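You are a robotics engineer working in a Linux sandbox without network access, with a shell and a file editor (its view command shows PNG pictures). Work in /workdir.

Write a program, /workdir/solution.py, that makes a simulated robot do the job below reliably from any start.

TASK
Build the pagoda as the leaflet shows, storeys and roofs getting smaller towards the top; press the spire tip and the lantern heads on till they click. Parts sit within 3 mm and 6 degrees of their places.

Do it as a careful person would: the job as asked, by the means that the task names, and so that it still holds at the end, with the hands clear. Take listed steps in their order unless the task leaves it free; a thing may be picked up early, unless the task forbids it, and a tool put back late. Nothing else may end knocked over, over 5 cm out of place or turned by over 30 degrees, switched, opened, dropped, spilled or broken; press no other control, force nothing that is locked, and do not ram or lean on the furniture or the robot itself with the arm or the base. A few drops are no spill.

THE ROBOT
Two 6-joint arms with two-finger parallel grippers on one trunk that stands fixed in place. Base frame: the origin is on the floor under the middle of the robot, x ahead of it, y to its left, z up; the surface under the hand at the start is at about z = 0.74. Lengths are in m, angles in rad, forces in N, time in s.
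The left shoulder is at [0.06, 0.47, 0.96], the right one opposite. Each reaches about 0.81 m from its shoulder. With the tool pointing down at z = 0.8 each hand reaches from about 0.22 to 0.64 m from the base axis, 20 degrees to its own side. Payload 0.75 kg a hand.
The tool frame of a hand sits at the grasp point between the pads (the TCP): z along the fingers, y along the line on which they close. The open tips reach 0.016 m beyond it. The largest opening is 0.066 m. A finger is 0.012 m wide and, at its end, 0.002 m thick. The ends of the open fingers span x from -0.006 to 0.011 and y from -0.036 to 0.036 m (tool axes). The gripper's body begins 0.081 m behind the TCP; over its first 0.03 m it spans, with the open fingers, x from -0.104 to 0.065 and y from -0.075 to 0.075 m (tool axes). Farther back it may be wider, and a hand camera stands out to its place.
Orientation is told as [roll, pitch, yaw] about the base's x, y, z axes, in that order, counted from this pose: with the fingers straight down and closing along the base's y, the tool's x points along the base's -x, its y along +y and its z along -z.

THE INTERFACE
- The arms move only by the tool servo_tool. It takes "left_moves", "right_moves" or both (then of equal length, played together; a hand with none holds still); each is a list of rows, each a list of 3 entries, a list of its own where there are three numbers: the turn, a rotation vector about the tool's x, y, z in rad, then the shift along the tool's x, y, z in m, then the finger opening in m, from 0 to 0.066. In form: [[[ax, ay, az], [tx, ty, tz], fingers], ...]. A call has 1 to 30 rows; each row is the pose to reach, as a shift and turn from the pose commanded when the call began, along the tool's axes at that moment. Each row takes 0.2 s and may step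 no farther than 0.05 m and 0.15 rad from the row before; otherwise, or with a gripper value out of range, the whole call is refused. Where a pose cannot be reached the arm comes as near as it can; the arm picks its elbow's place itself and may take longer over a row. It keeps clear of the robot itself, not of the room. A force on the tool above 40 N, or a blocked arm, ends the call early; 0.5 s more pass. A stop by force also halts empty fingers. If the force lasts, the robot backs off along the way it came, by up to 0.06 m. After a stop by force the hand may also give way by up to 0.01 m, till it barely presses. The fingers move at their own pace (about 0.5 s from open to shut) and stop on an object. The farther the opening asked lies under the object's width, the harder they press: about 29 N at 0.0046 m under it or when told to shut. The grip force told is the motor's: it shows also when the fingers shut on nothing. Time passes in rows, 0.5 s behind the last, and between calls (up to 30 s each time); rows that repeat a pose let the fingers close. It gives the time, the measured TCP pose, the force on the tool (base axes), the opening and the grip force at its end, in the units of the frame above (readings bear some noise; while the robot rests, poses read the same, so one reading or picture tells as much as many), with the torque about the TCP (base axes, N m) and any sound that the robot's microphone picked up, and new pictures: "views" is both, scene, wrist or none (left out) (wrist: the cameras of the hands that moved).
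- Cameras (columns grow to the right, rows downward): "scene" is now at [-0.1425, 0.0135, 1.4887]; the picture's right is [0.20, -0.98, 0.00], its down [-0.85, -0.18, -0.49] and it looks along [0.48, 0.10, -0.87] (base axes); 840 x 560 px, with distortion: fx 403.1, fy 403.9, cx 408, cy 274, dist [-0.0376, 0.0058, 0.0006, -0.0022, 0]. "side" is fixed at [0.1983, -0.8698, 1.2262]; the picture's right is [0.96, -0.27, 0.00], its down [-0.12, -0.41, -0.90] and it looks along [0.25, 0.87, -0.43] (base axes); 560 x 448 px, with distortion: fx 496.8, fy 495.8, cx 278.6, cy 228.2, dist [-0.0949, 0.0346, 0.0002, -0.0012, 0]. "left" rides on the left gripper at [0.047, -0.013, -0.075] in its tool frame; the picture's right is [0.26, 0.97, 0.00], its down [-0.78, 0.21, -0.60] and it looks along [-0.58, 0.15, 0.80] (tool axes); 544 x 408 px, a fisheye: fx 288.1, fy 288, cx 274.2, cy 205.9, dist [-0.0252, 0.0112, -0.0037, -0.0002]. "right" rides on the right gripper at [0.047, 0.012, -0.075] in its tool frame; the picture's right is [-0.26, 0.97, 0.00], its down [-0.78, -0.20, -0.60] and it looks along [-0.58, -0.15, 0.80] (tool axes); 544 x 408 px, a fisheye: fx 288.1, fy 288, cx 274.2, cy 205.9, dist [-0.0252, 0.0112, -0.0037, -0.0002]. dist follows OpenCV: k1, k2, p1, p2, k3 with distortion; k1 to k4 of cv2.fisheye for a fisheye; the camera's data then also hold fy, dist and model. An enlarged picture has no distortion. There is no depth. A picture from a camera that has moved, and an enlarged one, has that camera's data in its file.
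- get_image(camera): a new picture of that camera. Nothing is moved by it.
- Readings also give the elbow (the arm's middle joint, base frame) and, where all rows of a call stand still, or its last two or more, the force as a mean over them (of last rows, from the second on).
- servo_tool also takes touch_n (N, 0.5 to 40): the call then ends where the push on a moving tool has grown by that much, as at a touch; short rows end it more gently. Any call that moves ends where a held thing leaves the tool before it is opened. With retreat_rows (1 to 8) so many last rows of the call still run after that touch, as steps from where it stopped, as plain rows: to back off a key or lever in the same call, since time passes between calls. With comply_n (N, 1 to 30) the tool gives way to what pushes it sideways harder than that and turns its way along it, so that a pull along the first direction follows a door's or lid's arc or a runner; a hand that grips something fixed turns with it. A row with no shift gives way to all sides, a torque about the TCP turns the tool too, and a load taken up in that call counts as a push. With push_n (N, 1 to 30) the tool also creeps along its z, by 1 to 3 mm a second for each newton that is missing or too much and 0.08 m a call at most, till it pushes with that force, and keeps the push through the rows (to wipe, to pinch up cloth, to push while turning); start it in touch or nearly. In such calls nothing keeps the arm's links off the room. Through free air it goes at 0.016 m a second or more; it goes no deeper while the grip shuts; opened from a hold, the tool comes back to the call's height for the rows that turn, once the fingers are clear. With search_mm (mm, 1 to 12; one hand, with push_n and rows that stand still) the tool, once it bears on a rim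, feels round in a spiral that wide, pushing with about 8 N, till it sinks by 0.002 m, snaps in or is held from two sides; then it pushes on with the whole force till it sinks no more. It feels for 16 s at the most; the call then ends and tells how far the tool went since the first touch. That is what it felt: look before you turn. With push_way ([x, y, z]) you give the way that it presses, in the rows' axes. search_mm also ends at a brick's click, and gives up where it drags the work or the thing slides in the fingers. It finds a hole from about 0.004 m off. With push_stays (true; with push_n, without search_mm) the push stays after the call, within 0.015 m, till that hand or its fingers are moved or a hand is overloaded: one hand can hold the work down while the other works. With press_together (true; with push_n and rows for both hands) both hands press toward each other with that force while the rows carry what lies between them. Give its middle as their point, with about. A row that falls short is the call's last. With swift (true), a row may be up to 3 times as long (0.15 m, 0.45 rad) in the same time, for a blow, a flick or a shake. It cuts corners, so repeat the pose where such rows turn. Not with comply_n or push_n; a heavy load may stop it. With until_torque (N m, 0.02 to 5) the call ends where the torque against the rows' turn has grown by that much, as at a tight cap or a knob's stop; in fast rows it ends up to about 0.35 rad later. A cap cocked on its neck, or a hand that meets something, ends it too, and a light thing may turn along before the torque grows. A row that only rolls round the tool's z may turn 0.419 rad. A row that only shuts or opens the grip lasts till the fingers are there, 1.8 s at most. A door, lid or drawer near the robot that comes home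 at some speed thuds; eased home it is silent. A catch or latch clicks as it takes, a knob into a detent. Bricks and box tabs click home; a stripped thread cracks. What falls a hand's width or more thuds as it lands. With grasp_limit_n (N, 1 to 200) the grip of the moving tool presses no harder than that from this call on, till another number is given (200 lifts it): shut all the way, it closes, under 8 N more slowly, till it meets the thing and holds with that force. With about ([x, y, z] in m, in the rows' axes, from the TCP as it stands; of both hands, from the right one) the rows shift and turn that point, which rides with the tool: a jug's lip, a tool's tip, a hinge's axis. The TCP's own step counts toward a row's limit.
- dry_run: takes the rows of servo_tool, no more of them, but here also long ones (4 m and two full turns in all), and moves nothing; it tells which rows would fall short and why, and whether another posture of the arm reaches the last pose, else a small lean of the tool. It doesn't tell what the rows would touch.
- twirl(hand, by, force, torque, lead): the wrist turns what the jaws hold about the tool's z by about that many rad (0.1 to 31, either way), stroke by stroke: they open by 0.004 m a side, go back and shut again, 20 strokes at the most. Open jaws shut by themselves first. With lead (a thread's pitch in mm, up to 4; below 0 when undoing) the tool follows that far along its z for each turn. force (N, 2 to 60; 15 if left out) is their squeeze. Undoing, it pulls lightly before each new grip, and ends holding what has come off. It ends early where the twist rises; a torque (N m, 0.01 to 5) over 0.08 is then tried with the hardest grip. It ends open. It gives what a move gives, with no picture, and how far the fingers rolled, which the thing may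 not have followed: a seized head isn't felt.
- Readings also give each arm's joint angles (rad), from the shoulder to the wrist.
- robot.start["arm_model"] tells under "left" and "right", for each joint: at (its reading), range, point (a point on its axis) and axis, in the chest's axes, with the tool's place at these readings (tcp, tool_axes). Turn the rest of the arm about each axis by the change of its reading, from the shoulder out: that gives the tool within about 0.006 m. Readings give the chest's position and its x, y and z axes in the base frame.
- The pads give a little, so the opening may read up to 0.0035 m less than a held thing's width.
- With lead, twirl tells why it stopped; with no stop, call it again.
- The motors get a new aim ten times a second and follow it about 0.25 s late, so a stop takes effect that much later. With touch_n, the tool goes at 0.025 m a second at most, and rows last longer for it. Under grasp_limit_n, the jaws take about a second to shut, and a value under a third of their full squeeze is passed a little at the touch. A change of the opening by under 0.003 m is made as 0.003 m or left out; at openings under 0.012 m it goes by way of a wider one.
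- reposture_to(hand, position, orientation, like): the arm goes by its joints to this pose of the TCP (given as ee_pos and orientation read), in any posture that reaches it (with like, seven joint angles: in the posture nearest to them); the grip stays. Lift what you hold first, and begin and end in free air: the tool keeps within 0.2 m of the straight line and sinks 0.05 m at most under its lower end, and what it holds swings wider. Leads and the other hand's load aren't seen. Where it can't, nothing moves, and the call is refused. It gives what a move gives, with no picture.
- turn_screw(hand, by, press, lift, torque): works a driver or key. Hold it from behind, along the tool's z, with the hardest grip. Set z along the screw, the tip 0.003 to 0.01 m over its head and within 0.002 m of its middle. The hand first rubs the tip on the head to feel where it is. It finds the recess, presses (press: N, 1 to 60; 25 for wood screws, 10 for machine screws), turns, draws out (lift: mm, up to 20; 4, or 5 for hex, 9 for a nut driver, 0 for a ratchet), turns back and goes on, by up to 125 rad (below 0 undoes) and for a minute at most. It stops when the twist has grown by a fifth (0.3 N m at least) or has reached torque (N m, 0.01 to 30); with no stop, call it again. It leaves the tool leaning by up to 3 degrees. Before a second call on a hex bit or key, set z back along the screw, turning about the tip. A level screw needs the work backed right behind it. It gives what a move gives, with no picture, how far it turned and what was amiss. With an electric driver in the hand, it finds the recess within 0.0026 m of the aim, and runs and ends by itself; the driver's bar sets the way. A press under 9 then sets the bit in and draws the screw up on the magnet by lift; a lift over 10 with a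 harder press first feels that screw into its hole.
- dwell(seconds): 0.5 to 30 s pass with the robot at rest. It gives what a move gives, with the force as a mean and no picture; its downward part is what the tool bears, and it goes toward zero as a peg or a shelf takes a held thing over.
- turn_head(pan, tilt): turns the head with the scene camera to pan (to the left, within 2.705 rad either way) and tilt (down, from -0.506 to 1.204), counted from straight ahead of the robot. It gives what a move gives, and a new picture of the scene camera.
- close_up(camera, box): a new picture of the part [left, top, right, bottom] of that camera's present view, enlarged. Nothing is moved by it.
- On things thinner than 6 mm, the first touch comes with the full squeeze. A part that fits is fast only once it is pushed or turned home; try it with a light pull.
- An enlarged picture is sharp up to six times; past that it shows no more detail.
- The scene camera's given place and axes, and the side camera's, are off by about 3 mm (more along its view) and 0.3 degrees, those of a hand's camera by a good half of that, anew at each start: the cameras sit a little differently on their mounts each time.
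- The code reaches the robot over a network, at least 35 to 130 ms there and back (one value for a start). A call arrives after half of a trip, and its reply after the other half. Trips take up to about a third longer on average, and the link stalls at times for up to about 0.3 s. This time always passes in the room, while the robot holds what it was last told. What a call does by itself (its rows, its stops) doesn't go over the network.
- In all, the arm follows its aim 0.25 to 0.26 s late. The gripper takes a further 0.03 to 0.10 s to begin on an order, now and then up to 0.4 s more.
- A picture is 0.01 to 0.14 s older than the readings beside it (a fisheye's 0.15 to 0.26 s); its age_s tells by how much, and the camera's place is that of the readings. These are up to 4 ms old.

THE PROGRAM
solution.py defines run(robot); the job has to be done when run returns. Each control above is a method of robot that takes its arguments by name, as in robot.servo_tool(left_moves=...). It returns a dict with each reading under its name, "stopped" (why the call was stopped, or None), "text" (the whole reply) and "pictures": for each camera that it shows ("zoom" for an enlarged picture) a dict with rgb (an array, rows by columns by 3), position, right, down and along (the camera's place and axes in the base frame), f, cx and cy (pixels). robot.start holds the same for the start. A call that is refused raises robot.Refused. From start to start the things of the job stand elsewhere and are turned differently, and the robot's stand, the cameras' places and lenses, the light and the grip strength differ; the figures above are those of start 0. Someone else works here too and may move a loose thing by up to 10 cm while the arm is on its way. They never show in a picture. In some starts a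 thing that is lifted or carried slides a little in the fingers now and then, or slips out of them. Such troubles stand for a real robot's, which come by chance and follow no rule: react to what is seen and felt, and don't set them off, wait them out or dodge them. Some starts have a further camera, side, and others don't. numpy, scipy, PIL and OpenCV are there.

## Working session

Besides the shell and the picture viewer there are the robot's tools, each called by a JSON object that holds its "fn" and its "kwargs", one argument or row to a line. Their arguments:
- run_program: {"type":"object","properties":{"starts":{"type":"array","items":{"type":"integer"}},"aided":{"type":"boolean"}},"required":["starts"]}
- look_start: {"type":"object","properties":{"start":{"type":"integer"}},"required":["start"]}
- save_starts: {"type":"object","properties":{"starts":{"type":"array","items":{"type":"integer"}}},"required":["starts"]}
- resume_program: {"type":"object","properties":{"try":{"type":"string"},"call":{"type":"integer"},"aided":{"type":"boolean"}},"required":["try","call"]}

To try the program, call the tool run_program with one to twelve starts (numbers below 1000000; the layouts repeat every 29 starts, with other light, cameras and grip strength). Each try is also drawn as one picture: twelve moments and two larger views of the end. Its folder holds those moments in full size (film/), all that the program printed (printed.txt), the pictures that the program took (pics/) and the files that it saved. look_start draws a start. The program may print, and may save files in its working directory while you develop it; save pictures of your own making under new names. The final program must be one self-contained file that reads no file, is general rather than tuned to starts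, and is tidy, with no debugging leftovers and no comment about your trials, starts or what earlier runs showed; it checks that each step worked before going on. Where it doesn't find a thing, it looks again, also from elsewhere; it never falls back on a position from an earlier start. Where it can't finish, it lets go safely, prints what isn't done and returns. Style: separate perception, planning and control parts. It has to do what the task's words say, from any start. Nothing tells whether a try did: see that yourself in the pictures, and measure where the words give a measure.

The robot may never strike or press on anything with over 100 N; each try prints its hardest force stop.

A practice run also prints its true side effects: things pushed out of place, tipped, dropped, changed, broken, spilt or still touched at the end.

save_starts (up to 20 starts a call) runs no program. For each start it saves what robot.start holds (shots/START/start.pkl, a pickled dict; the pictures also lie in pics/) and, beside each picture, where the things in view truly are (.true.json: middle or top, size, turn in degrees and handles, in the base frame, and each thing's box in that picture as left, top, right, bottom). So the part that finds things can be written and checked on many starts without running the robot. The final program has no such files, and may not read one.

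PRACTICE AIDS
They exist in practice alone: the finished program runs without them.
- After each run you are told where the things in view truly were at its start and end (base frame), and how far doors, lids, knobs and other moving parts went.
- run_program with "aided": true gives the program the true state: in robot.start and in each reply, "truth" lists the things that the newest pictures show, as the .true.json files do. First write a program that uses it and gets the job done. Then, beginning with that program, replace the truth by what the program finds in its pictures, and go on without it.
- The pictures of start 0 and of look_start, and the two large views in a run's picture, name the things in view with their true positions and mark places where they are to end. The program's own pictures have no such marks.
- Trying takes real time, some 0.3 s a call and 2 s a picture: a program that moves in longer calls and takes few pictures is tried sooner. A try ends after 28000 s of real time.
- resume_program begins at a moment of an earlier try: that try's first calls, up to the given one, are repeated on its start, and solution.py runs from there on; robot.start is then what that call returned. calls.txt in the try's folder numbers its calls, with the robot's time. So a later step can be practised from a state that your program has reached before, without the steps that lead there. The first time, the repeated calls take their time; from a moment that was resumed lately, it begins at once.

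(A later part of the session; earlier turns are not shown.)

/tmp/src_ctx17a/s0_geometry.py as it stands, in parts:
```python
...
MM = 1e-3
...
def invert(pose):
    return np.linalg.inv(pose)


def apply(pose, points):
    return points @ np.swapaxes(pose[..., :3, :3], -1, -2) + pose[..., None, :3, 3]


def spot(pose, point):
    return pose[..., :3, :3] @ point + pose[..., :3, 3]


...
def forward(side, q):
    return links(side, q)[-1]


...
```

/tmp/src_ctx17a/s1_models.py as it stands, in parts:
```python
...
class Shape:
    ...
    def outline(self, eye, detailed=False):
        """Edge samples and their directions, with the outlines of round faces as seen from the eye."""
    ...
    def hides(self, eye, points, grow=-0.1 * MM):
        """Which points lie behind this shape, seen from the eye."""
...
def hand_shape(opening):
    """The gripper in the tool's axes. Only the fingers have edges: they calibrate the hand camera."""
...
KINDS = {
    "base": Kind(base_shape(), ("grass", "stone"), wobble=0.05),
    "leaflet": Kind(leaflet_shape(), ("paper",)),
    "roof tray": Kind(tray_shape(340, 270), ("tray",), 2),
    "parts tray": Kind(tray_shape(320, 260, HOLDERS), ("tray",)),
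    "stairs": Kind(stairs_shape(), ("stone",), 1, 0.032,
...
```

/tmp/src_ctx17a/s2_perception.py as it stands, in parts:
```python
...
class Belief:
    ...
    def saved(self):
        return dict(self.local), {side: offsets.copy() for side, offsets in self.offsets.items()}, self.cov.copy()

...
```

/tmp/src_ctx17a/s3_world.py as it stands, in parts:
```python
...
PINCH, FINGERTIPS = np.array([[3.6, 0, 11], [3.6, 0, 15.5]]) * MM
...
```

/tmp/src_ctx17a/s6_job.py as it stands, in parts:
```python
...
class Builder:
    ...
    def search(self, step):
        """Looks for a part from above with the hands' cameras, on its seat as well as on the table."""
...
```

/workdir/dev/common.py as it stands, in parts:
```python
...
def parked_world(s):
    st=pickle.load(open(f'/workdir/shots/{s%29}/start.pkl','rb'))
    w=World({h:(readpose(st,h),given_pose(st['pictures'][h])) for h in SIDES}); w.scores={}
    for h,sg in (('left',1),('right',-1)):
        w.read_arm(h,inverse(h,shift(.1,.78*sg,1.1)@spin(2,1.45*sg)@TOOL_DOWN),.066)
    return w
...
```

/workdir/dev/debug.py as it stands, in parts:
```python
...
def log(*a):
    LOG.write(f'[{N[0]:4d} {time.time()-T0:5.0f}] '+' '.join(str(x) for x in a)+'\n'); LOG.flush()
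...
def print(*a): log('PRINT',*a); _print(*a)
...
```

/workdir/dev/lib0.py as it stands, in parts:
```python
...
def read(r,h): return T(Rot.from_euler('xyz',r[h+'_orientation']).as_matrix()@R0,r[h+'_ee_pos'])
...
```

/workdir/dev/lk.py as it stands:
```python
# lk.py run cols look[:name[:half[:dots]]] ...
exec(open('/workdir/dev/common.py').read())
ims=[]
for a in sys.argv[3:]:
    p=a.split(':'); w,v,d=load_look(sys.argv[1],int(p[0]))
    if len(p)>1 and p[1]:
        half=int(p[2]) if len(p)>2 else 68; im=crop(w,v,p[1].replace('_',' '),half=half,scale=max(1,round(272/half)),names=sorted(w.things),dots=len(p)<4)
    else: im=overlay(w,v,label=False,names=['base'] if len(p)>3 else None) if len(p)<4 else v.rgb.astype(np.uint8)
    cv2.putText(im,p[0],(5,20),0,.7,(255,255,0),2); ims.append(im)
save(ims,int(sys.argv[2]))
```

```bash
cd /workdir && awk '/\[ 600 /{f=1} /\[ 611 /{f=1} /\[ 612 /{f=1} /\[ 662 /{f=0} /\[ 661 /{f=0} f' runs/045_start273/log.txt | cut -c1-250 | head -30; grep -h "seat \(roof\|storey\)" runs/045_start273/log.txt | cut -c1-70; grep -n "look[0-9]* left f1" runs/045_start273/log.txt | awk '{print $2,$4}' | tr '\n' ' '
```

```text
[ 612  1274]   look116 left f288 2.4s x4: roof 5 0.77/150/1.1/s0, roof 4 NO, head 2 0.63/118/0.3/s1, roof 3 NO, parts tray 0.57/192/0.2/s0, roof 2 NO, roof 1 0.64/27/0.1/s0, base 0.48/46/0.2/s0, ring 3 0.45/120/0.2/s0, head 1 0.99/18/0.3/s0, spire 0.
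[ 612  1274]   seat roof 5 [-0.6 -0.7 -0.9] tilt 0.3 truth err None
[ 612  1275] PICK spire left [425. -67. 810.] lean30 o19 q[-0.88  0.98  0.91 -0.43  0.87 -2.25] 
[ 615  1285]   look117 left f288 0.5s x1: parts tray 0.72/167/1.2/s1, spire 0.73/55/3.1/s3, tip 0.71/66/0.9/s1, ring 3 0.81/69/0.2/s0, ring 2 0.65/29/0.1/s0  
[ 617  1287]   look118 left f288 0.3s x1: parts tray 0.76/145/0.3/s2, tip 0.74/66/0.8/s0, ring 3 0.80/60/0.6/s1, spire 0.78/37/3.1/s2  
[ 623  1291]   approach up [-0.3 -2.5 -0.6] [0.5 -4.1 -1.8] [-0.9 1.5 -1.7] [1.4 -5.4 1.6] [1.1 -0.7 1.0] n 6 tilt [0.0 -0.1 0.0]
[ 627  1294]   grasp w-1.5 [-1.4 0.8 0.7 -0.4 -0.6 0.3]
[ 628  1297] MOUNT spire left [ 441.  254. 1023.] lean29 o19 q[-0.3   0.15  1.59 -0.51  1.28 -1.75] 
[ 631  1309]   look119 left f288 0.9s x1: roof 5 0.84/141/1.7/s2, parts tray 0.57/299/1.1/s0, spire 0.85/15/5.9/s2, head 2 0.68/120/0.3/s0, roof 4 0.63/22/0.2/s0, ring 2 0.60/119/0.2/s0, ring 1 0.52/120/0.1/s0, roof 3 0.56/21/0.2/s0, base 0.53/54/0.3
[ 633  1314]   look120 left f288 0.6s x1: roof 5 0.83/69/0.2/s1, parts tray 0.66/314/0.6/s2, head 2 0.64/118/0.5/s0, spire 0.74/15/1.9/s0, roof 4 0.74/20/0.4/s1, ring 2 0.58/120/0.9/s0, ring 1 0.54/120/0.1/s0, base 0.67/65/0.2/s0, roof 3 0.51/19/0.2/
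[ 634  1316]   look121 left f1455 0.2s x1: roof 5 0.87/37/0.4/s4, spire 0.85/19/6.1/s3  
[ 637  1319]   approach up [0.4 0.2 -4.0] [0.0 0.3 -0.1] n 3 tilt [0.1 0.1 0.0]
[ 639  1323]   lower [-0.9 1.0 -5.6]5 [-1.8 1.3 -5.6]8 tilt [0.5 0.4 -0.2]
[ 641  1331]   look122 left f288 2.3s x4: roof 5 0.50/59/0.5/s5, parts tray 0.67/363/0.7/s10, spire 0.90/21/0.5/s0, head 2 0.73/117/0.8/s7, ring 2 0.60/120/0.1/s0, roof 4 NO, ring 1 0.58/119/0.3/s1, roof 3 NO, base NO, roof 2 NO, roof 1 0.42/13/0.1/s
[ 642  1336]   look123 left f1478 0.8s x3: roof 5 0.50/41/0.5/s9, parts tray 0.65/29/0.0/s0, spire 0.96/19/0.5/s0  
[ 646  1340]   approach up [0.5 -0.6 -2.6] [-0.4 0.2 0.2] n 4 tilt [-0.1 0.2 -0.0]
[ 649  1348]   lower [-0.6 0.6 -5.3]5 [-1.3 1.1 -5.3]2 [-1.7 1.1 -5.1]8 tilt [0.5 0.3 -0.1]
[ 651  1352]   look124 left f288 0.6s x1: roof 5 0.82/59/0.3/s2, parts tray 0.62/365/0.6/s5, spire 0.91/20/0.3/s0, head 2 0.72/117/0.5/s2, ring 2 0.59/120/1.0/s1, roof 4 0.60/14/0.3/s1, ring 1 0.52/119/0.5/s0, roof 3 0.54/15/0.2/s0, base 0.41/39/0.2/
[ 652  1354]   look125 left f1477 0.8s x3: roof 5 0.88/41/0.8/s7, parts tray NO, spire 0.97/18/0.5/s0  
[ 658  1360]   approach up [-0.2 -1.0 -3.1] [-0.2 0.4 0.2] [0.2 0.3 0.5] n 6 tilt [0.1 -0.0 -0.2]
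[ 342   776]   seat storey 1 [-0.3 -0.4 0.2] tilt 0.4 truth err None
[ 371   823]   seat roof 1 [0.3 -0.3 0.5] tilt 0.5 truth err None
[ 400   873]   seat storey 2 [0.2 0.1 -0.6] tilt 0.6 truth err None
[ 430   926]   seat roof 2 [-0.2 -0.1 -0.0] tilt 0.3 truth err None
[ 462   980]   seat storey 3 [-0.2 -0.1 -0.6] tilt 1.2 truth err None
[ 490  1036]   seat roof 3 [0.0 0.3 -0.2] tilt 0.4 truth err None
[ 519  1091]   seat storey 4 [0.1 -0.2 -1.0] tilt 0.3 truth err None
[ 551  1158]   seat roof 4 [0.6 0.1 -0.5] tilt 0.6 truth err None
[ 580  1211]   seat storey 5 [0.7 0.3 -0.2] tilt 0.2 truth err None
[ 612  1274]   seat roof 5 [-0.6 -0.7 -0.9] tilt 0.3 truth err None
[1037  2203]   seat roof 5 [-0.3 -3.6 -0.1] tilt 0.3 truth err None
[1088  2319]   seat roof 5 [-1.0 -1.3 -1.3] tilt 0.3 truth err None
31 look6 44 look8 94 look18 110 look20 130 look25 144 look27 159 look31 162 look33 185 look35 202 look39 205 look41 218 look43 225 look45 236 look46 245 look47 250 look49 253 look51 283 look53 519 look97 580 look110 597 look114 634 look121 642 look123 652 look125 664 look127 673 look129 684 look131 698 look133 709 look135 735 look139 745 look141 757 look143 768 look145 778 look147 788 look149 796 look151 804 look153 828 look157 836 look159 844 look161 857 look163 868 look165 878 look167 888 look169 898 look171 923 look175 933 look177 944 look179 953 look181 965 look183 975 look185 985 look187 996 look189 2249] left 2422] left 2434] left 2467] left 2493] left 2502] left 2539] left 2651] left 2660] left 2692] left 2841] left 2863] left 2945] left 2973] left 2986] left 3060] left 
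```

```bash
cd /workdir && OMP_NUM_THREADS=1 python dev/lk.py 045_start273 3 117:spire:90 118:spire:90 119:spire:136 120:spire:90 121 125
```

```text
(no output)
```

View /workdir/pics/x.png

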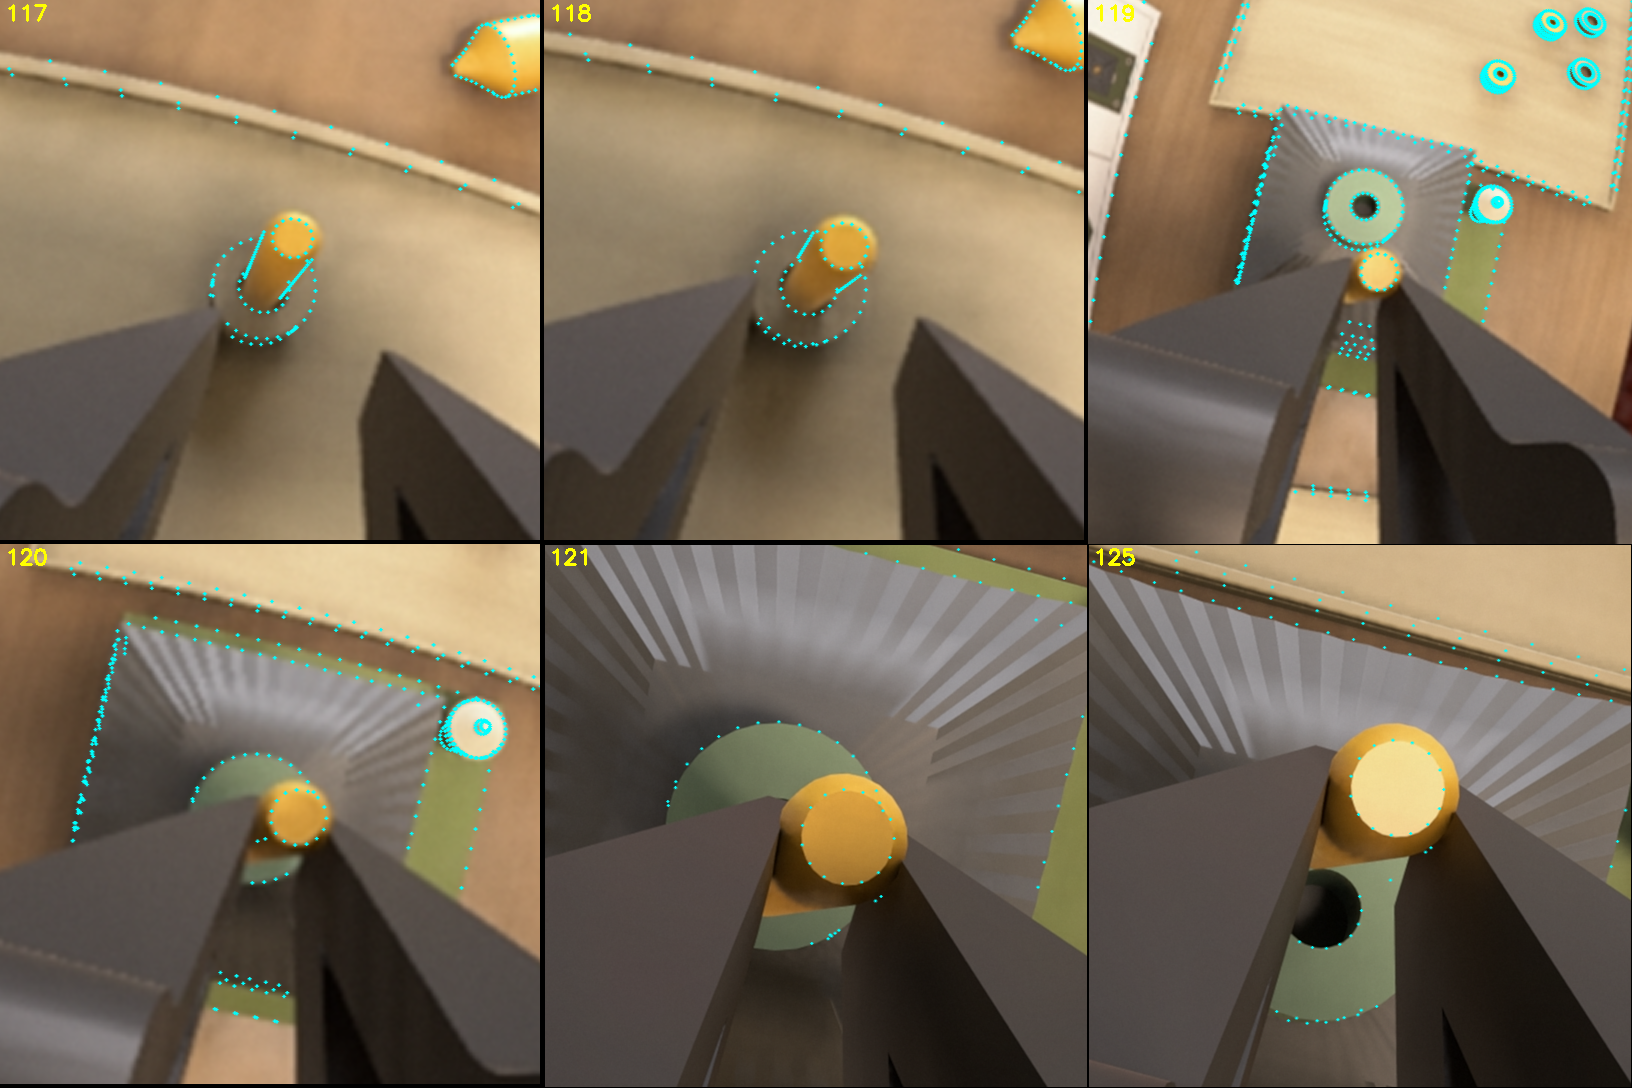

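```bash
cd /workdir && cat > /tmp/h2.py <<'EOF'
exec(open('/workdir/dev/common.py').read())
import re
rows=[]
for f in sorted(glob.glob('/workdir/runs/0[34]*/log.txt')):
    run=f.split('/')[-2]
    if int(run[:3])<35: continue
    cur=None
    for l in open(f):
        m=re.search(r'MOUNT (spire|post \d|ring \d|stairs|roof \d|storey \d) (\w+) \[(.*?)\] lean(\d+) .* q\[(.*)\]',l)
        if m:
            q=np.array([float(x) for x in m[5].split()]); T=forward(m[2],q)
            cur=dict(run=run,name=m[1],side=m[2],lean=int(round(np.degrees(np.arctan2(T[2,0],-T[2,2]))/15)*15),z=float(m[3].split()[2]),low=0); rows.append(cur); continue
        if re.search(r'\] [A-Z]{4}',l) and 'REPLY' not in l: cur=None
        if cur is not None and '  approach ' in l: cur['low']+=1
for kind in ('spire','post','ring','stairs','roof','storey'):
    R=[r for r in rows if r['name'].startswith(kind) and r['low']]
    print(kind,len(R),np.bincount([r['low'] for r in R]))
    key=lambda r:(r['lean'],r['z']>1012 if kind=='spire' else 0)
    if kind in('spire','post','ring'):
      for k in sorted({key(r) for r in R}):
        print('   ',k,np.bincount([r['low'] for r in R if key(r)==k])[1:])
w=parked_world(0)
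cam=w.belief.local['left']
for name in ('spire','post'):
    kind=KINDS[name]; hand=hand_shape(kind.width-.001); print(name)
    for g in kind.grips:
        if g[2,2]>0.1: continue
        eye=(g@cam)[:3,3]; pts=kind.shape.outline(eye)[0]
        vis=~hand.hides(cam[:3,3],apply(invert(g),pts),0.5*MM)&~kind.shape.hides(eye,pts)
        z=pts[vis,2]*1e3
        print('  lean %4.0f pinch z %3.0f seen %3d'%(np.degrees(np.arctan2(g[2,0],-g[2,2])),spot(g,PINCH)[2]*1e3,vis.sum()),'z range',(z.min().round(),z.max().round()) if len(z) else None)
EOF
OMP_NUM_THREADS=1 python /tmp/h2.py | sed 's/np.float64//g'
```

```text
spire 49 [ 0 38  2  3  1  0  0  1  4]
    (-75, True) [1]
    (-60, False) [2]
    (30, False) [2 0 1]
    (30, True) [3 0 1 0 0 0 0 4]
    (45, False) [15]
    (45, True) [1]
    (60, False) [5 1 1]
    (60, True) [5 1 0 1 0 0 1]
    (90, False) [4]
post 114 [  0 109   2   0   0   0   1   1   1]
    (-60, 0) [6 1 0 0 0 0 1]
    (-45, 0) [0 0 0 0 0 1]
    (-30, 0) [1]
    (-15, 0) [7]
    (0, 0) [32  1]
    (15, 0) [24]
    (30, 0) [35  0  0  0  0  0  0  1]
    (45, 0) [4]
ring 133 [  0 128   3   0   0   1   0   1]
    (-45, 0) [10  2  0  0  1]
    (-30, 0) [7]
    (-15, 0) [35]
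    (0, 0) [32]
    (15, 0) [7]
    (30, 0) [24]
    (45, 0) [12  1  0  0  0  0  1]
    (75, 0) [1]
stairs 53 [ 0 37 10  2  2  2]
roof 317 [  0 303   7   4   2   0   0   0   1]
storey 316 [  0 301  13   2]
spire
  lean  -90 pinch z  28 seen  52 z range ((0.0), (62.0))
  lean  -75 pinch z  28 seen  48 z range ((0.0), (62.0))
  lean  -60 pinch z  27 seen  50 z range ((0.0), (62.0))
  lean  -45 pinch z  27 seen  54 z range ((0.0), (62.0))
  lean  -30 pinch z  27 seen  64 z range ((0.0), (62.0))
  lean  -15 pinch z  27 seen  59 z range ((0.0), (62.0))
  lean    0 pinch z  26 seen  50 z range ((3.0), (62.0))
  lean   15 pinch z  27 seen  50 z range ((3.0), (62.0))
  lean   30 pinch z  27 seen  58 z range ((3.0), (62.0))
  lean   45 pinch z  27 seen  49 z range ((3.0), (62.0))
  lean   60 pinch z  27 seen  48 z range ((3.0), (62.0))
  lean   75 pinch z  28 seen  54 z range ((0.0), (62.0))
  lean   90 pinch z  28 seen  55 z range ((0.0), (62.0))
  lean  -90 pinch z  50 seen  60 z range ((0.0), (62.0))
  lean  -75 pinch z  50 seen  59 z range ((0.0), (62.0))
  lean  -60 pinch z  49 seen  58 z range ((0.0), (62.0))
  lean  -45 pinch z  49 seen  65 z range ((0.0), (62.0))
  lean  -30 pinch z  49 seen  63 z range ((0.0), (62.0))
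  lean  -15 pinch z  49 seen  56 z range ((0.0), (62.0))
  lean    0 pinch z  48 seen  49 z range ((3.0), (62.0))
  lean   15 pinch z  49 seen  40 z range ((3.0), (62.0))
  lean   30 pinch z  49 seen  44 z range ((12.0), (62.0))
  lean   45 pinch z  49 seen  38 z range ((3.0), (62.0))
  lean   60 pinch z  49 seen  39 z range ((3.0), (62.0))
  lean   75 pinch z  50 seen  44 z range ((0.0), (62.0))
  lean   90 pinch z  50 seen  44 z range ((0.0), (62.0))
  lean   30 pinch z  21 seen  56 z range ((3.0), (62.0))
  lean   30 pinch z  43 seen  47 z range ((3.0), (62.0))
  lean   30 pinch z  57 seen  39 z range ((8.0), (62.0))
  lean   45 pinch z  18 seen  52 z range ((3.0), (62.0))
  lean   45 pinch z  40 seen  40 z range ((3.0), (62.0))
  lean   45 pinch z  54 seen  34 z range ((3.0), (62.0))
  lean   60 pinch z  16 seen  55 z range ((0.0), (62.0))
  lean   60 pinch z  38 seen  44 z range ((3.0), (62.0))
  lean   60 pinch z  52 seen  38 z range ((3.0), (62.0))
  lean   75 pinch z  15 seen  61 z range ((0.0), (62.0))
  lean   75 pinch z  37 seen  48 z range ((0.0), (62.0))
  lean   75 pinch z  51 seen  42 z range ((0.0), (62.0))
  lean  -90 pinch z  14 seen  45 z range ((0.0), (62.0))
  lean   90 pinch z  14 seen  58 z range ((0.0), (62.0))
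  lean  -90 pinch z  36 seen  57 z range ((0.0), (62.0))
  lean   90 pinch z  36 seen  51 z range ((0.0), (62.0))
  lean  -90 pinch z  50 seen  58 z range ((0.0), (62.0))
  lean   90 pinch z  50 seen  45 z range ((0.0), (62.0))
  lean  -75 pinch z  15 seen  49 z range ((0.0), (62.0))
  lean  -75 pinch z  37 seen  52 z range ((0.0), (62.0))
  lean  -75 pinch z  51 seen  58 z range ((0.0), (62.0))
  lean  -60 pinch z  16 seen  45 z range ((0.0), (62.0))
  lean  -60 pinch z  38 seen  52 z range ((0.0), (62.0))
  lean  -60 pinch z  52 seen  58 z range ((0.0), (62.0))
  lean  -45 pinch z  18 seen  48 z range ((0.0), (62.0))
  lean  -45 pinch z  40 seen  58 z range ((0.0), (62.0))
  lean  -45 pinch z  54 seen  63 z range ((0.0), (62.0))
  lean  -30 pinch z  21 seen  56 z range ((0.0), (62.0))
  lean  -30 pinch z  43 seen  56 z range ((0.0), (62.0))
  lean  -30 pinch z  57 seen  63 z range ((0.0), (62.0))
post
  lean  -90 pinch z  24 seen  64 z range ((0.0), (39.0))
  lean  -75 pinch z  24 seen  57 z range ((0.0), (39.0))
  lean  -60 pinch z  24 seen  72 z range ((0.0), (39.0))
  lean  -45 pinch z  24 seen  80 z range ((0.0), (39.0))
  lean  -30 pinch z  24 seen  79 z range ((0.0), (39.0))
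  lean  -15 pinch z  24 seen  78 z range ((0.0), (39.0))
  lean    0 pinch z  24 seen  77 z range ((0.0), (39.0))
  lean   15 pinch z  24 seen  75 z range ((0.0), (39.0))
  lean   30 pinch z  24 seen  76 z range ((0.0), (39.0))
  lean   45 pinch z  24 seen  69 z range ((0.0), (39.0))
  lean   60 pinch z  24 seen  69 z range ((0.0), (39.0))
  lean   75 pinch z  24 seen  67 z range ((0.0), (39.0))
  lean   90 pinch z  24 seen  68 z range ((0.0), (39.0))
  lean  -90 pinch z  23 seen  63 z range ((0.0), (39.0))
  lean  -75 pinch z  24 seen  59 z range ((0.0), (39.0))
  lean  -60 pinch z  24 seen  78 z range ((0.0), (39.0))
  lean  -45 pinch z  24 seen  78 z range ((0.0), (39.0))
  lean  -30 pinch z  25 seen  79 z range ((0.0), (39.0))
  lean  -15 pinch z  25 seen  77 z range ((0.0), (39.0))
  lean    0 pinch z  25 seen  74 z range ((0.0), (39.0))
  lean   15 pinch z  25 seen  73 z range ((0.0), (39.0))
  lean   30 pinch z  25 seen  74 z range ((0.0), (39.0))
  lean   45 pinch z  24 seen  66 z range ((0.0), (39.0))
  lean   60 pinch z  24 seen  68 z range ((0.0), (39.0))
  lean   75 pinch z  24 seen  71 z range ((0.0), (39.0))
  lean   90 pinch z  23 seen  74 z range ((0.0), (39.0))
```

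```bash
cd /workdir && cat >> /tmp/h1.py <<'EOF'
print('----')
for lim in (1.6,2.0,2.4):
    lost=0; saved=[]
    for r in rows:
        for l in r['low']:
            if not l: continue
            ok=-l[-1][2]-4<7.3
            for k in range(1,len(l)):
                if l[k][2]-l[k-1][2]<1 and np.hypot(*l[k][:2])>lim and -l[k][2]-4>7.3:
                    if ok: lost+=1; print('   lost',r['run'],l)
                    else: saved.append((round(np.hypot(*l[k][:2]),1).item(),round(max(np.hypot(*e[:2]) for e in l),1).item()))
                    break
    print(lim,'lost',lost,'cut',saved)
for r in rows:
    for l in r['low']:
        if l and -l[-1][2]-4>8.3: print(r['run'],r['side'],l)
EOF
python /tmp/h1.py | awk '/----/{f=1} f' | sed 's/, / /g'
```

```text
----
   lost 036_start100 [[-0.2 0.7 -13.6 2.0] [0.4 -0.2 -12.2 4.0] [-0.2 -0.7 -11.7 5.0] [-0.5 -1.6 -11.5 5.0] [-0.5 -1.5 -11.0 6.0] [0.6 -1.2 -10.4 8.0]]
   lost 036_start101 [[0.7 0.0 -14.3 3.0] [0.5 -0.1 -12.2 3.0] [-1.0 1.4 -11.9 4.0] [-0.2 0.8 -10.8 6.0] [-1.1 1.5 -11.0 8.0]]
   lost 036_start101 [[0.8 -0.7 -12.8 2.0] [-0.5 2.2 -11.8 5.0] [-1.2 2.2 -11.4 7.0] [-1.1 1.8 -11.0 7.0]]
   lost 036_start110 [[-0.3 0.3 -14.3 3.0] [-0.5 -0.3 -12.4 4.0] [-0.8 -1.1 -12.1 4.0] [-1.1 -1.7 -11.8 6.0] [0.2 -0.1 -10.9 8.0]]
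   lost 036_start111 [[0.6 -0.7 -14.2 2.0] [-0.6 0.7 -11.9 4.0] [-0.8 1.6 -11.4 5.0] [-1.3 1.8 -11.0 7.0]]
   lost 037_start105 [[-0.2 0.5 -13.6 3.0] [-2.4 -1.1 -13.1 3.0] [-2.8 -1.8 -11.2 5.0] [-1.4 -1.1 -10.6 5.0] [0.2 -0.2 -10.1 6.0] [-0.1 -0.4 -9.7 10.0]]
   lost 038_start168 [[-1.0 -0.2 -16.0 3.0] [0.1 1.1 -12.8 2.0] [-1.4 -1.6 -12.2 4.0] [-1.6 -2.1 -12.1 4.0] [-0.5 -1.9 -11.0 7.0] [1.2 -0.9 -10.5 7.0]]
   lost 040_start175 [[0.5 -0.3 -12.6 2.0] [-0.3 1.1 -11.2 5.0] [-0.7 1.4 -11.2 4.0] [-1.3 1.9 -11.3 4.0] [-1.6 2.2 -11.1 5.0] [-0.4 1.7 -10.1 6.0] [0.3 1.1 -9.8 8.0]]
   lost 040_start180 [[-0.1 0.5 -14.1 2.0] [-0.2 -0.3 -12.2 4.0] [-1.2 -1.4 -11.9 4.0] [-1.7 -2.4 -10.7 7.0] [-0.1 0.4 -9.9 8.0]]
   lost 040_start181 [[-0.0 -1.1 -15.3 2.0] [0.8 -0.2 -13.8 2.0] [-0.6 -2.0 -13.7 2.0] [-0.1 -1.4 -11.4 4.0] [-0.4 -1.6 -10.8 4.0] [-0.6 -0.9 -10.2 5.0] [-0.6 -1.2 -10.3 5.0] [-1.3 -2.7 -9.8 6.0] [-1.0 -2.8 -9.6 6.0] [-0.1 -1.4 -7.9 8.0] [1.2 1.2 -5.7 9.0] [0.7 1.7 -5.0 12.0]]
   lost 041_start176 [[0.4 -0.1 -15.9 3.0] [-0.7 -1.2 -12.0 2.0] [-0.9 -0.2 -11.9 4.0] [-1.0 0.3 -11.7 5.0] [-1.2 1.1 -11.6 5.0] [-1.2 1.5 -11.4 6.0] [0.1 1.1 -7.3 7.0] [1.6 0.5 -6.7 9.0]]
   lost 041_start177 [[0.2 -0.3 -14.0 2.0] [-0.1 0.7 -12.3 3.0] [-0.8 1.1 -12.2 4.0] [-0.8 1.0 -11.7 4.0] [-1.6 2.2 -11.7 4.0] [-1.8 2.3 -10.4 7.0] [-0.5 0.8 -10.2 10.0]]
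   lost 041_start177 [[-0.8 -0.8 -14.5 2.0] [1.4 0.5 -12.7 2.0] [-1.6 1.3 -12.6 3.0] [-0.7 0.2 -11.4 5.0] [-1.4 1.0 -11.3 4.0] [-1.5 0.9 -10.4 6.0] [-1.1 0.4 -10.2 7.0]]
   lost 041_start184 [[0.2 -0.5 -13.0 4.0] [0.7 -1.4 -12.5 3.0] [-0.0 -1.8 -12.1 4.0] [0.1 -2.0 -12.0 6.0] [-0.1 -0.6 -10.5 8.0] [-0.1 0.4 -10.2 12.0]]
   lost 041_start185 [[0.3 -0.0 -14.9 2.0] [-0.1 0.2 -12.9 5.0] [-0.5 0.7 -11.8 4.0] [-0.4 0.6 -11.6 5.0] [-1.4 1.1 -11.7 6.0] [-1.3 1.1 -10.6 11.0] [-0.1 -1.1 -10.2 11.0]]
   lost 041_start201 [[1.0 -1.3 -15.3 3.0] [0.9 -0.6 -12.5 0.0] [1.0 -0.7 -12.2 1.0] [0.8 -1.3 -11.5 4.0] [0.4 -1.6 -11.4 5.0] [0.2 -1.2 -11.0 4.0] [0.6 -0.6 -9.3 5.0] [1.1 -0.4 -9.1 6.0] [0.9 -0.4 -9.0 9.0]]
   lost 044_start233 [[-0.5 -0.6 -12.8 2.0] [-2.0 0.0 -12.5 5.0] [-1.1 0.3 -11.8 7.0] [-1.5 0.1 -10.9 9.0]]
   lost 044_start233 [[0.5 0.0 -14.8 3.0] [-0.1 -0.2 -12.0 2.0] [-1.6 0.4 -11.6 4.0] [-1.0 0.4 -10.1 7.0] [-0.5 0.3 -9.6 7.0]]
   lost 044_start243 [[0.5 0.5 -15.1 3.0] [0.4 0.6 -13.1 3.0] [-0.6 1.4 -12.6 4.0] [-0.9 1.5 -12.1 6.0] [-1.0 1.7 -11.8 6.0] [-0.5 0.5 -11.0 8.0]]
   lost 044_start248 [[0.5 -0.2 -14.0 3.0] [-0.4 0.1 -11.8 3.0] [-0.5 0.1 -11.5 4.0] [-1.6 1.0 -11.4 6.0] [-0.5 0.5 -10.5 8.0]]
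   lost 044_start248 [[-0.7 0.2 -12.3 3.0] [-2.0 -0.5 -12.8 4.0] [-0.9 -1.4 -11.9 4.0] [-2.3 -2.0 -11.1 5.0] [-2.1 -2.3 -10.7 6.0] [0.0 -0.7 -9.2 9.0] [0.6 -0.2 -8.9 11.0]]
   lost 044_start252 [[0.0 0.4 -14.9 2.0] [0.1 0.3 -12.4 4.0] [-0.5 0.8 -11.6 5.0] [-1.2 1.5 -11.6 5.0] [-1.5 1.8 -11.2 7.0] [-1.1 1.2 -10.7 8.0]]
   lost 045_start277 [[0.1 -0.4 -13.5 2.0] [-0.3 0.9 -11.9 4.0] [-0.7 1.3 -11.6 5.0] [-0.8 1.4 -11.4 6.0] [-0.1 1.2 -10.4 8.0] [-0.1 -0.2 -8.7 10.0] [0.3 -1.0 -8.4 11.0]]
1.6 lost 23 cut [(2.1 2.1) (2.1 2.1) (1.8 3.3) (1.9 2.4) (2.9 3.4) (2.3 4.7) (3.0 3.1) (3.4 3.4) (1.7 1.7) (1.6 2.3) (2.6 4.3) (1.6 1.9) (1.8 2.4) (1.9 3.2) (2.1 2.8) (2.2 4.0) (2.0 2.0) (2.1 3.3) (1.8 1.9) (2.1 3.6) (5.9 7.2) (4.1 4.5) (2.2 2.2)]
   lost 036_start101 [[0.8 -0.7 -12.8 2.0] [-0.5 2.2 -11.8 5.0] [-1.2 2.2 -11.4 7.0] [-1.1 1.8 -11.0 7.0]]
   lost 036_start110 [[-0.3 0.3 -14.3 3.0] [-0.5 -0.3 -12.4 4.0] [-0.8 -1.1 -12.1 4.0] [-1.1 -1.7 -11.8 6.0] [0.2 -0.1 -10.9 8.0]]
   lost 037_start105 [[-0.2 0.5 -13.6 3.0] [-2.4 -1.1 -13.1 3.0] [-2.8 -1.8 -11.2 5.0] [-1.4 -1.1 -10.6 5.0] [0.2 -0.2 -10.1 6.0] [-0.1 -0.4 -9.7 10.0]]
   lost 038_start168 [[-1.0 -0.2 -16.0 3.0] [0.1 1.1 -12.8 2.0] [-1.4 -1.6 -12.2 4.0] [-1.6 -2.1 -12.1 4.0] [-0.5 -1.9 -11.0 7.0] [1.2 -0.9 -10.5 7.0]]
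   lost 040_start175 [[0.5 -0.3 -12.6 2.0] [-0.3 1.1 -11.2 5.0] [-0.7 1.4 -11.2 4.0] [-1.3 1.9 -11.3 4.0] [-1.6 2.2 -11.1 5.0] [-0.4 1.7 -10.1 6.0] [0.3 1.1 -9.8 8.0]]
   lost 040_start181 [[-0.0 -1.1 -15.3 2.0] [0.8 -0.2 -13.8 2.0] [-0.6 -2.0 -13.7 2.0] [-0.1 -1.4 -11.4 4.0] [-0.4 -1.6 -10.8 4.0] [-0.6 -0.9 -10.2 5.0] [-0.6 -1.2 -10.3 5.0] [-1.3 -2.7 -9.8 6.0] [-1.0 -2.8 -9.6 6.0] [-0.1 -1.4 -7.9 8.0] [1.2 1.2 -5.7 9.0] [0.7 1.7 -5.0 12.0]]
   lost 041_start177 [[0.2 -0.3 -14.0 2.0] [-0.1 0.7 -12.3 3.0] [-0.8 1.1 -12.2 4.0] [-0.8 1.0 -11.7 4.0] [-1.6 2.2 -11.7 4.0] [-1.8 2.3 -10.4 7.0] [-0.5 0.8 -10.2 10.0]]
   lost 041_start177 [[-0.8 -0.8 -14.5 2.0] [1.4 0.5 -12.7 2.0] [-1.6 1.3 -12.6 3.0] [-0.7 0.2 -11.4 5.0] [-1.4 1.0 -11.3 4.0] [-1.5 0.9 -10.4 6.0] [-1.1 0.4 -10.2 7.0]]
   lost 041_start184 [[0.2 -0.5 -13.0 4.0] [0.7 -1.4 -12.5 3.0] [-0.0 -1.8 -12.1 4.0] [0.1 -2.0 -12.0 6.0] [-0.1 -0.6 -10.5 8.0] [-0.1 0.4 -10.2 12.0]]
   lost 044_start248 [[-0.7 0.2 -12.3 3.0] [-2.0 -0.5 -12.8 4.0] [-0.9 -1.4 -11.9 4.0] [-2.3 -2.0 -11.1 5.0] [-2.1 -2.3 -10.7 6.0] [0.0 -0.7 -9.2 9.0] [0.6 -0.2 -8.9 11.0]]
2.0 lost 10 cut [(2.1 2.1) (2.1 2.1) (2.1 3.3) (2.9 3.4) (2.3 4.7) (3.0 3.1) (3.4 3.4) (2.6 4.3) (2.4 2.4) (3.0 3.2) (2.1 2.8) (2.2 4.0) (2.0 2.0) (2.1 3.3) (2.1 3.6) (5.9 7.2) (4.1 4.5) (2.2 2.2)]
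   lost 036_start101 [[0.8 -0.7 -12.8 2.0] [-0.5 2.2 -11.8 5.0] [-1.2 2.2 -11.4 7.0] [-1.1 1.8 -11.0 7.0]]
   lost 037_start105 [[-0.2 0.5 -13.6 3.0] [-2.4 -1.1 -13.1 3.0] [-2.8 -1.8 -11.2 5.0] [-1.4 -1.1 -10.6 5.0] [0.2 -0.2 -10.1 6.0] [-0.1 -0.4 -9.7 10.0]]
   lost 038_start168 [[-1.0 -0.2 -16.0 3.0] [0.1 1.1 -12.8 2.0] [-1.4 -1.6 -12.2 4.0] [-1.6 -2.1 -12.1 4.0] [-0.5 -1.9 -11.0 7.0] [1.2 -0.9 -10.5 7.0]]
   lost 041_start177 [[0.2 -0.3 -14.0 2.0] [-0.1 0.7 -12.3 3.0] [-0.8 1.1 -12.2 4.0] [-0.8 1.0 -11.7 4.0] [-1.6 2.2 -11.7 4.0] [-1.8 2.3 -10.4 7.0] [-0.5 0.8 -10.2 10.0]]
2.4 lost 4 cut [(3.3 3.3) (2.9 3.4) (4.7 4.7) (3.0 3.1) (3.4 3.4) (2.6 4.3) (2.4 2.4) (3.0 3.2) (2.8 2.8) (2.9 4.0) (3.3 3.3) (3.6 3.6) (5.9 7.2) (4.1 4.5)]
037_start90 left [[0.8 -1.5 -13.2 2.0] [0.2 -0.6 -13.1 6.0] [-1.2 1.7 -12.9 8.0]]
038_start164 right [[0.1 -0.5 -13.7 4.0] [0.5 -2.9 -13.6 6.0] [0.1 -3.3 -13.6 5.0] [0.0 -3.4 -13.6 8.0]]
038_start164 right [[-0.6 -0.6 -13.6 4.0] [-0.5 -0.7 -13.3 3.0] [-0.7 -2.2 -13.2 5.0] [-1.7 -4.4 -13.5 9.0]]
038_start172 right [[0.6 1.1 -13.2 5.0] [0.3 0.0 -13.0 5.0] [-0.2 0.4 -12.9 8.0]]
038_start172 right [[0.3 0.6 -12.7 4.0] [0.1 0.3 -12.6 7.0]]
041_start184 right [[-0.1 -0.4 -14.2 2.0] [-1.2 -2.3 -13.8 4.0] [-0.8 -1.7 -13.7 5.0] [-1.6 -2.2 -13.8 4.0] [-1.7 -4.0 -13.4 7.0]]
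041_start207 left [[1.9 -0.4 -13.5 3.0] [-1.6 -0.3 -13.1 4.0] [-1.3 -0.1 -12.9 6.0] [-0.7 0.6 -12.9 9.0]]
044_start237 right [[0.8 0.7 -13.2 0.0] [-0.6 -1.7 -13.2 4.0] [-1.2 -2.1 -13.0 7.0] [-0.8 -1.1 -12.9 10.0]]
044_start248 right [[-0.8 1.5 -13.9 2.0] [-1.5 -1.2 -13.6 3.0] [-2.2 -2.0 -13.9 2.0] [-2.1 -2.4 -13.7 3.0] [-1.3 -2.3 -13.3 5.0] [-1.0 -2.2 -13.3 7.0]]
044_start248 right [[-1.3 -1.3 -13.9 2.0] [-1.4 -1.5 -13.5 3.0] [-1.1 -2.6 -13.3 5.0] [-1.1 -2.6 -13.3 6.0] [0.3 -1.8 -12.7 10.0]]
044_start248 right [[-0.2 0.3 -13.5 4.0] [-0.9 -0.6 -13.2 3.0] [-1.7 -1.4 -13.2 3.0] [-2.0 -2.1 -13.0 5.0] [-0.1 -3.5 -13.3 5.0] [-2.3 -3.3 -13.1 6.0] [-1.9 -3.1 -13.0 9.0]]
044_start252 left [[-0.1 0.5 -13.3 6.0] [-0.9 1.8 -13.2 7.0]]
045_start274 left [[-0.8 -1.3 -13.6 2.0] [-1.3 1.7 -13.5 4.0] [-1.7 2.8 -12.9 6.0] [-0.3 0.8 -12.5 12.0]]
045_start277 left [[0.0 0.8 -15.4 2.0] [0.3 1.2 -13.4 4.0] [-0.3 1.8 -13.2 5.0] [-1.5 1.1 -13.0 7.0]]
045_start281 left [[-0.3 -0.3 -14.4 2.0] [-0.6 0.4 -13.9 4.0] [-1.1 0.8 -13.9 3.0] [-1.4 1.5 -13.7 5.0] [-2.9 2.1 -13.5 7.0] [-2.7 1.5 -12.9 10.0]]
045_start281 left [[0.6 6.2 -17.9 4.0] [0.0 5.9 -17.8 5.0] [0.0 5.9 -17.8 5.0] [-0.4 7.2 -16.7 8.0] [0.6 5.3 -16.8 9.0]]
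045_start281 left [[2.1 3.6 -16.3 4.0] [1.4 3.9 -15.9 4.0] [0.4 4.5 -14.9 7.0]]
045_start282 left [[0.5 1.1 -14.3 2.0] [0.3 -0.1 -13.1 2.0] [-2.2 0.0 -12.8 6.0] [-0.9 -0.2 -12.9 10.0]]
```

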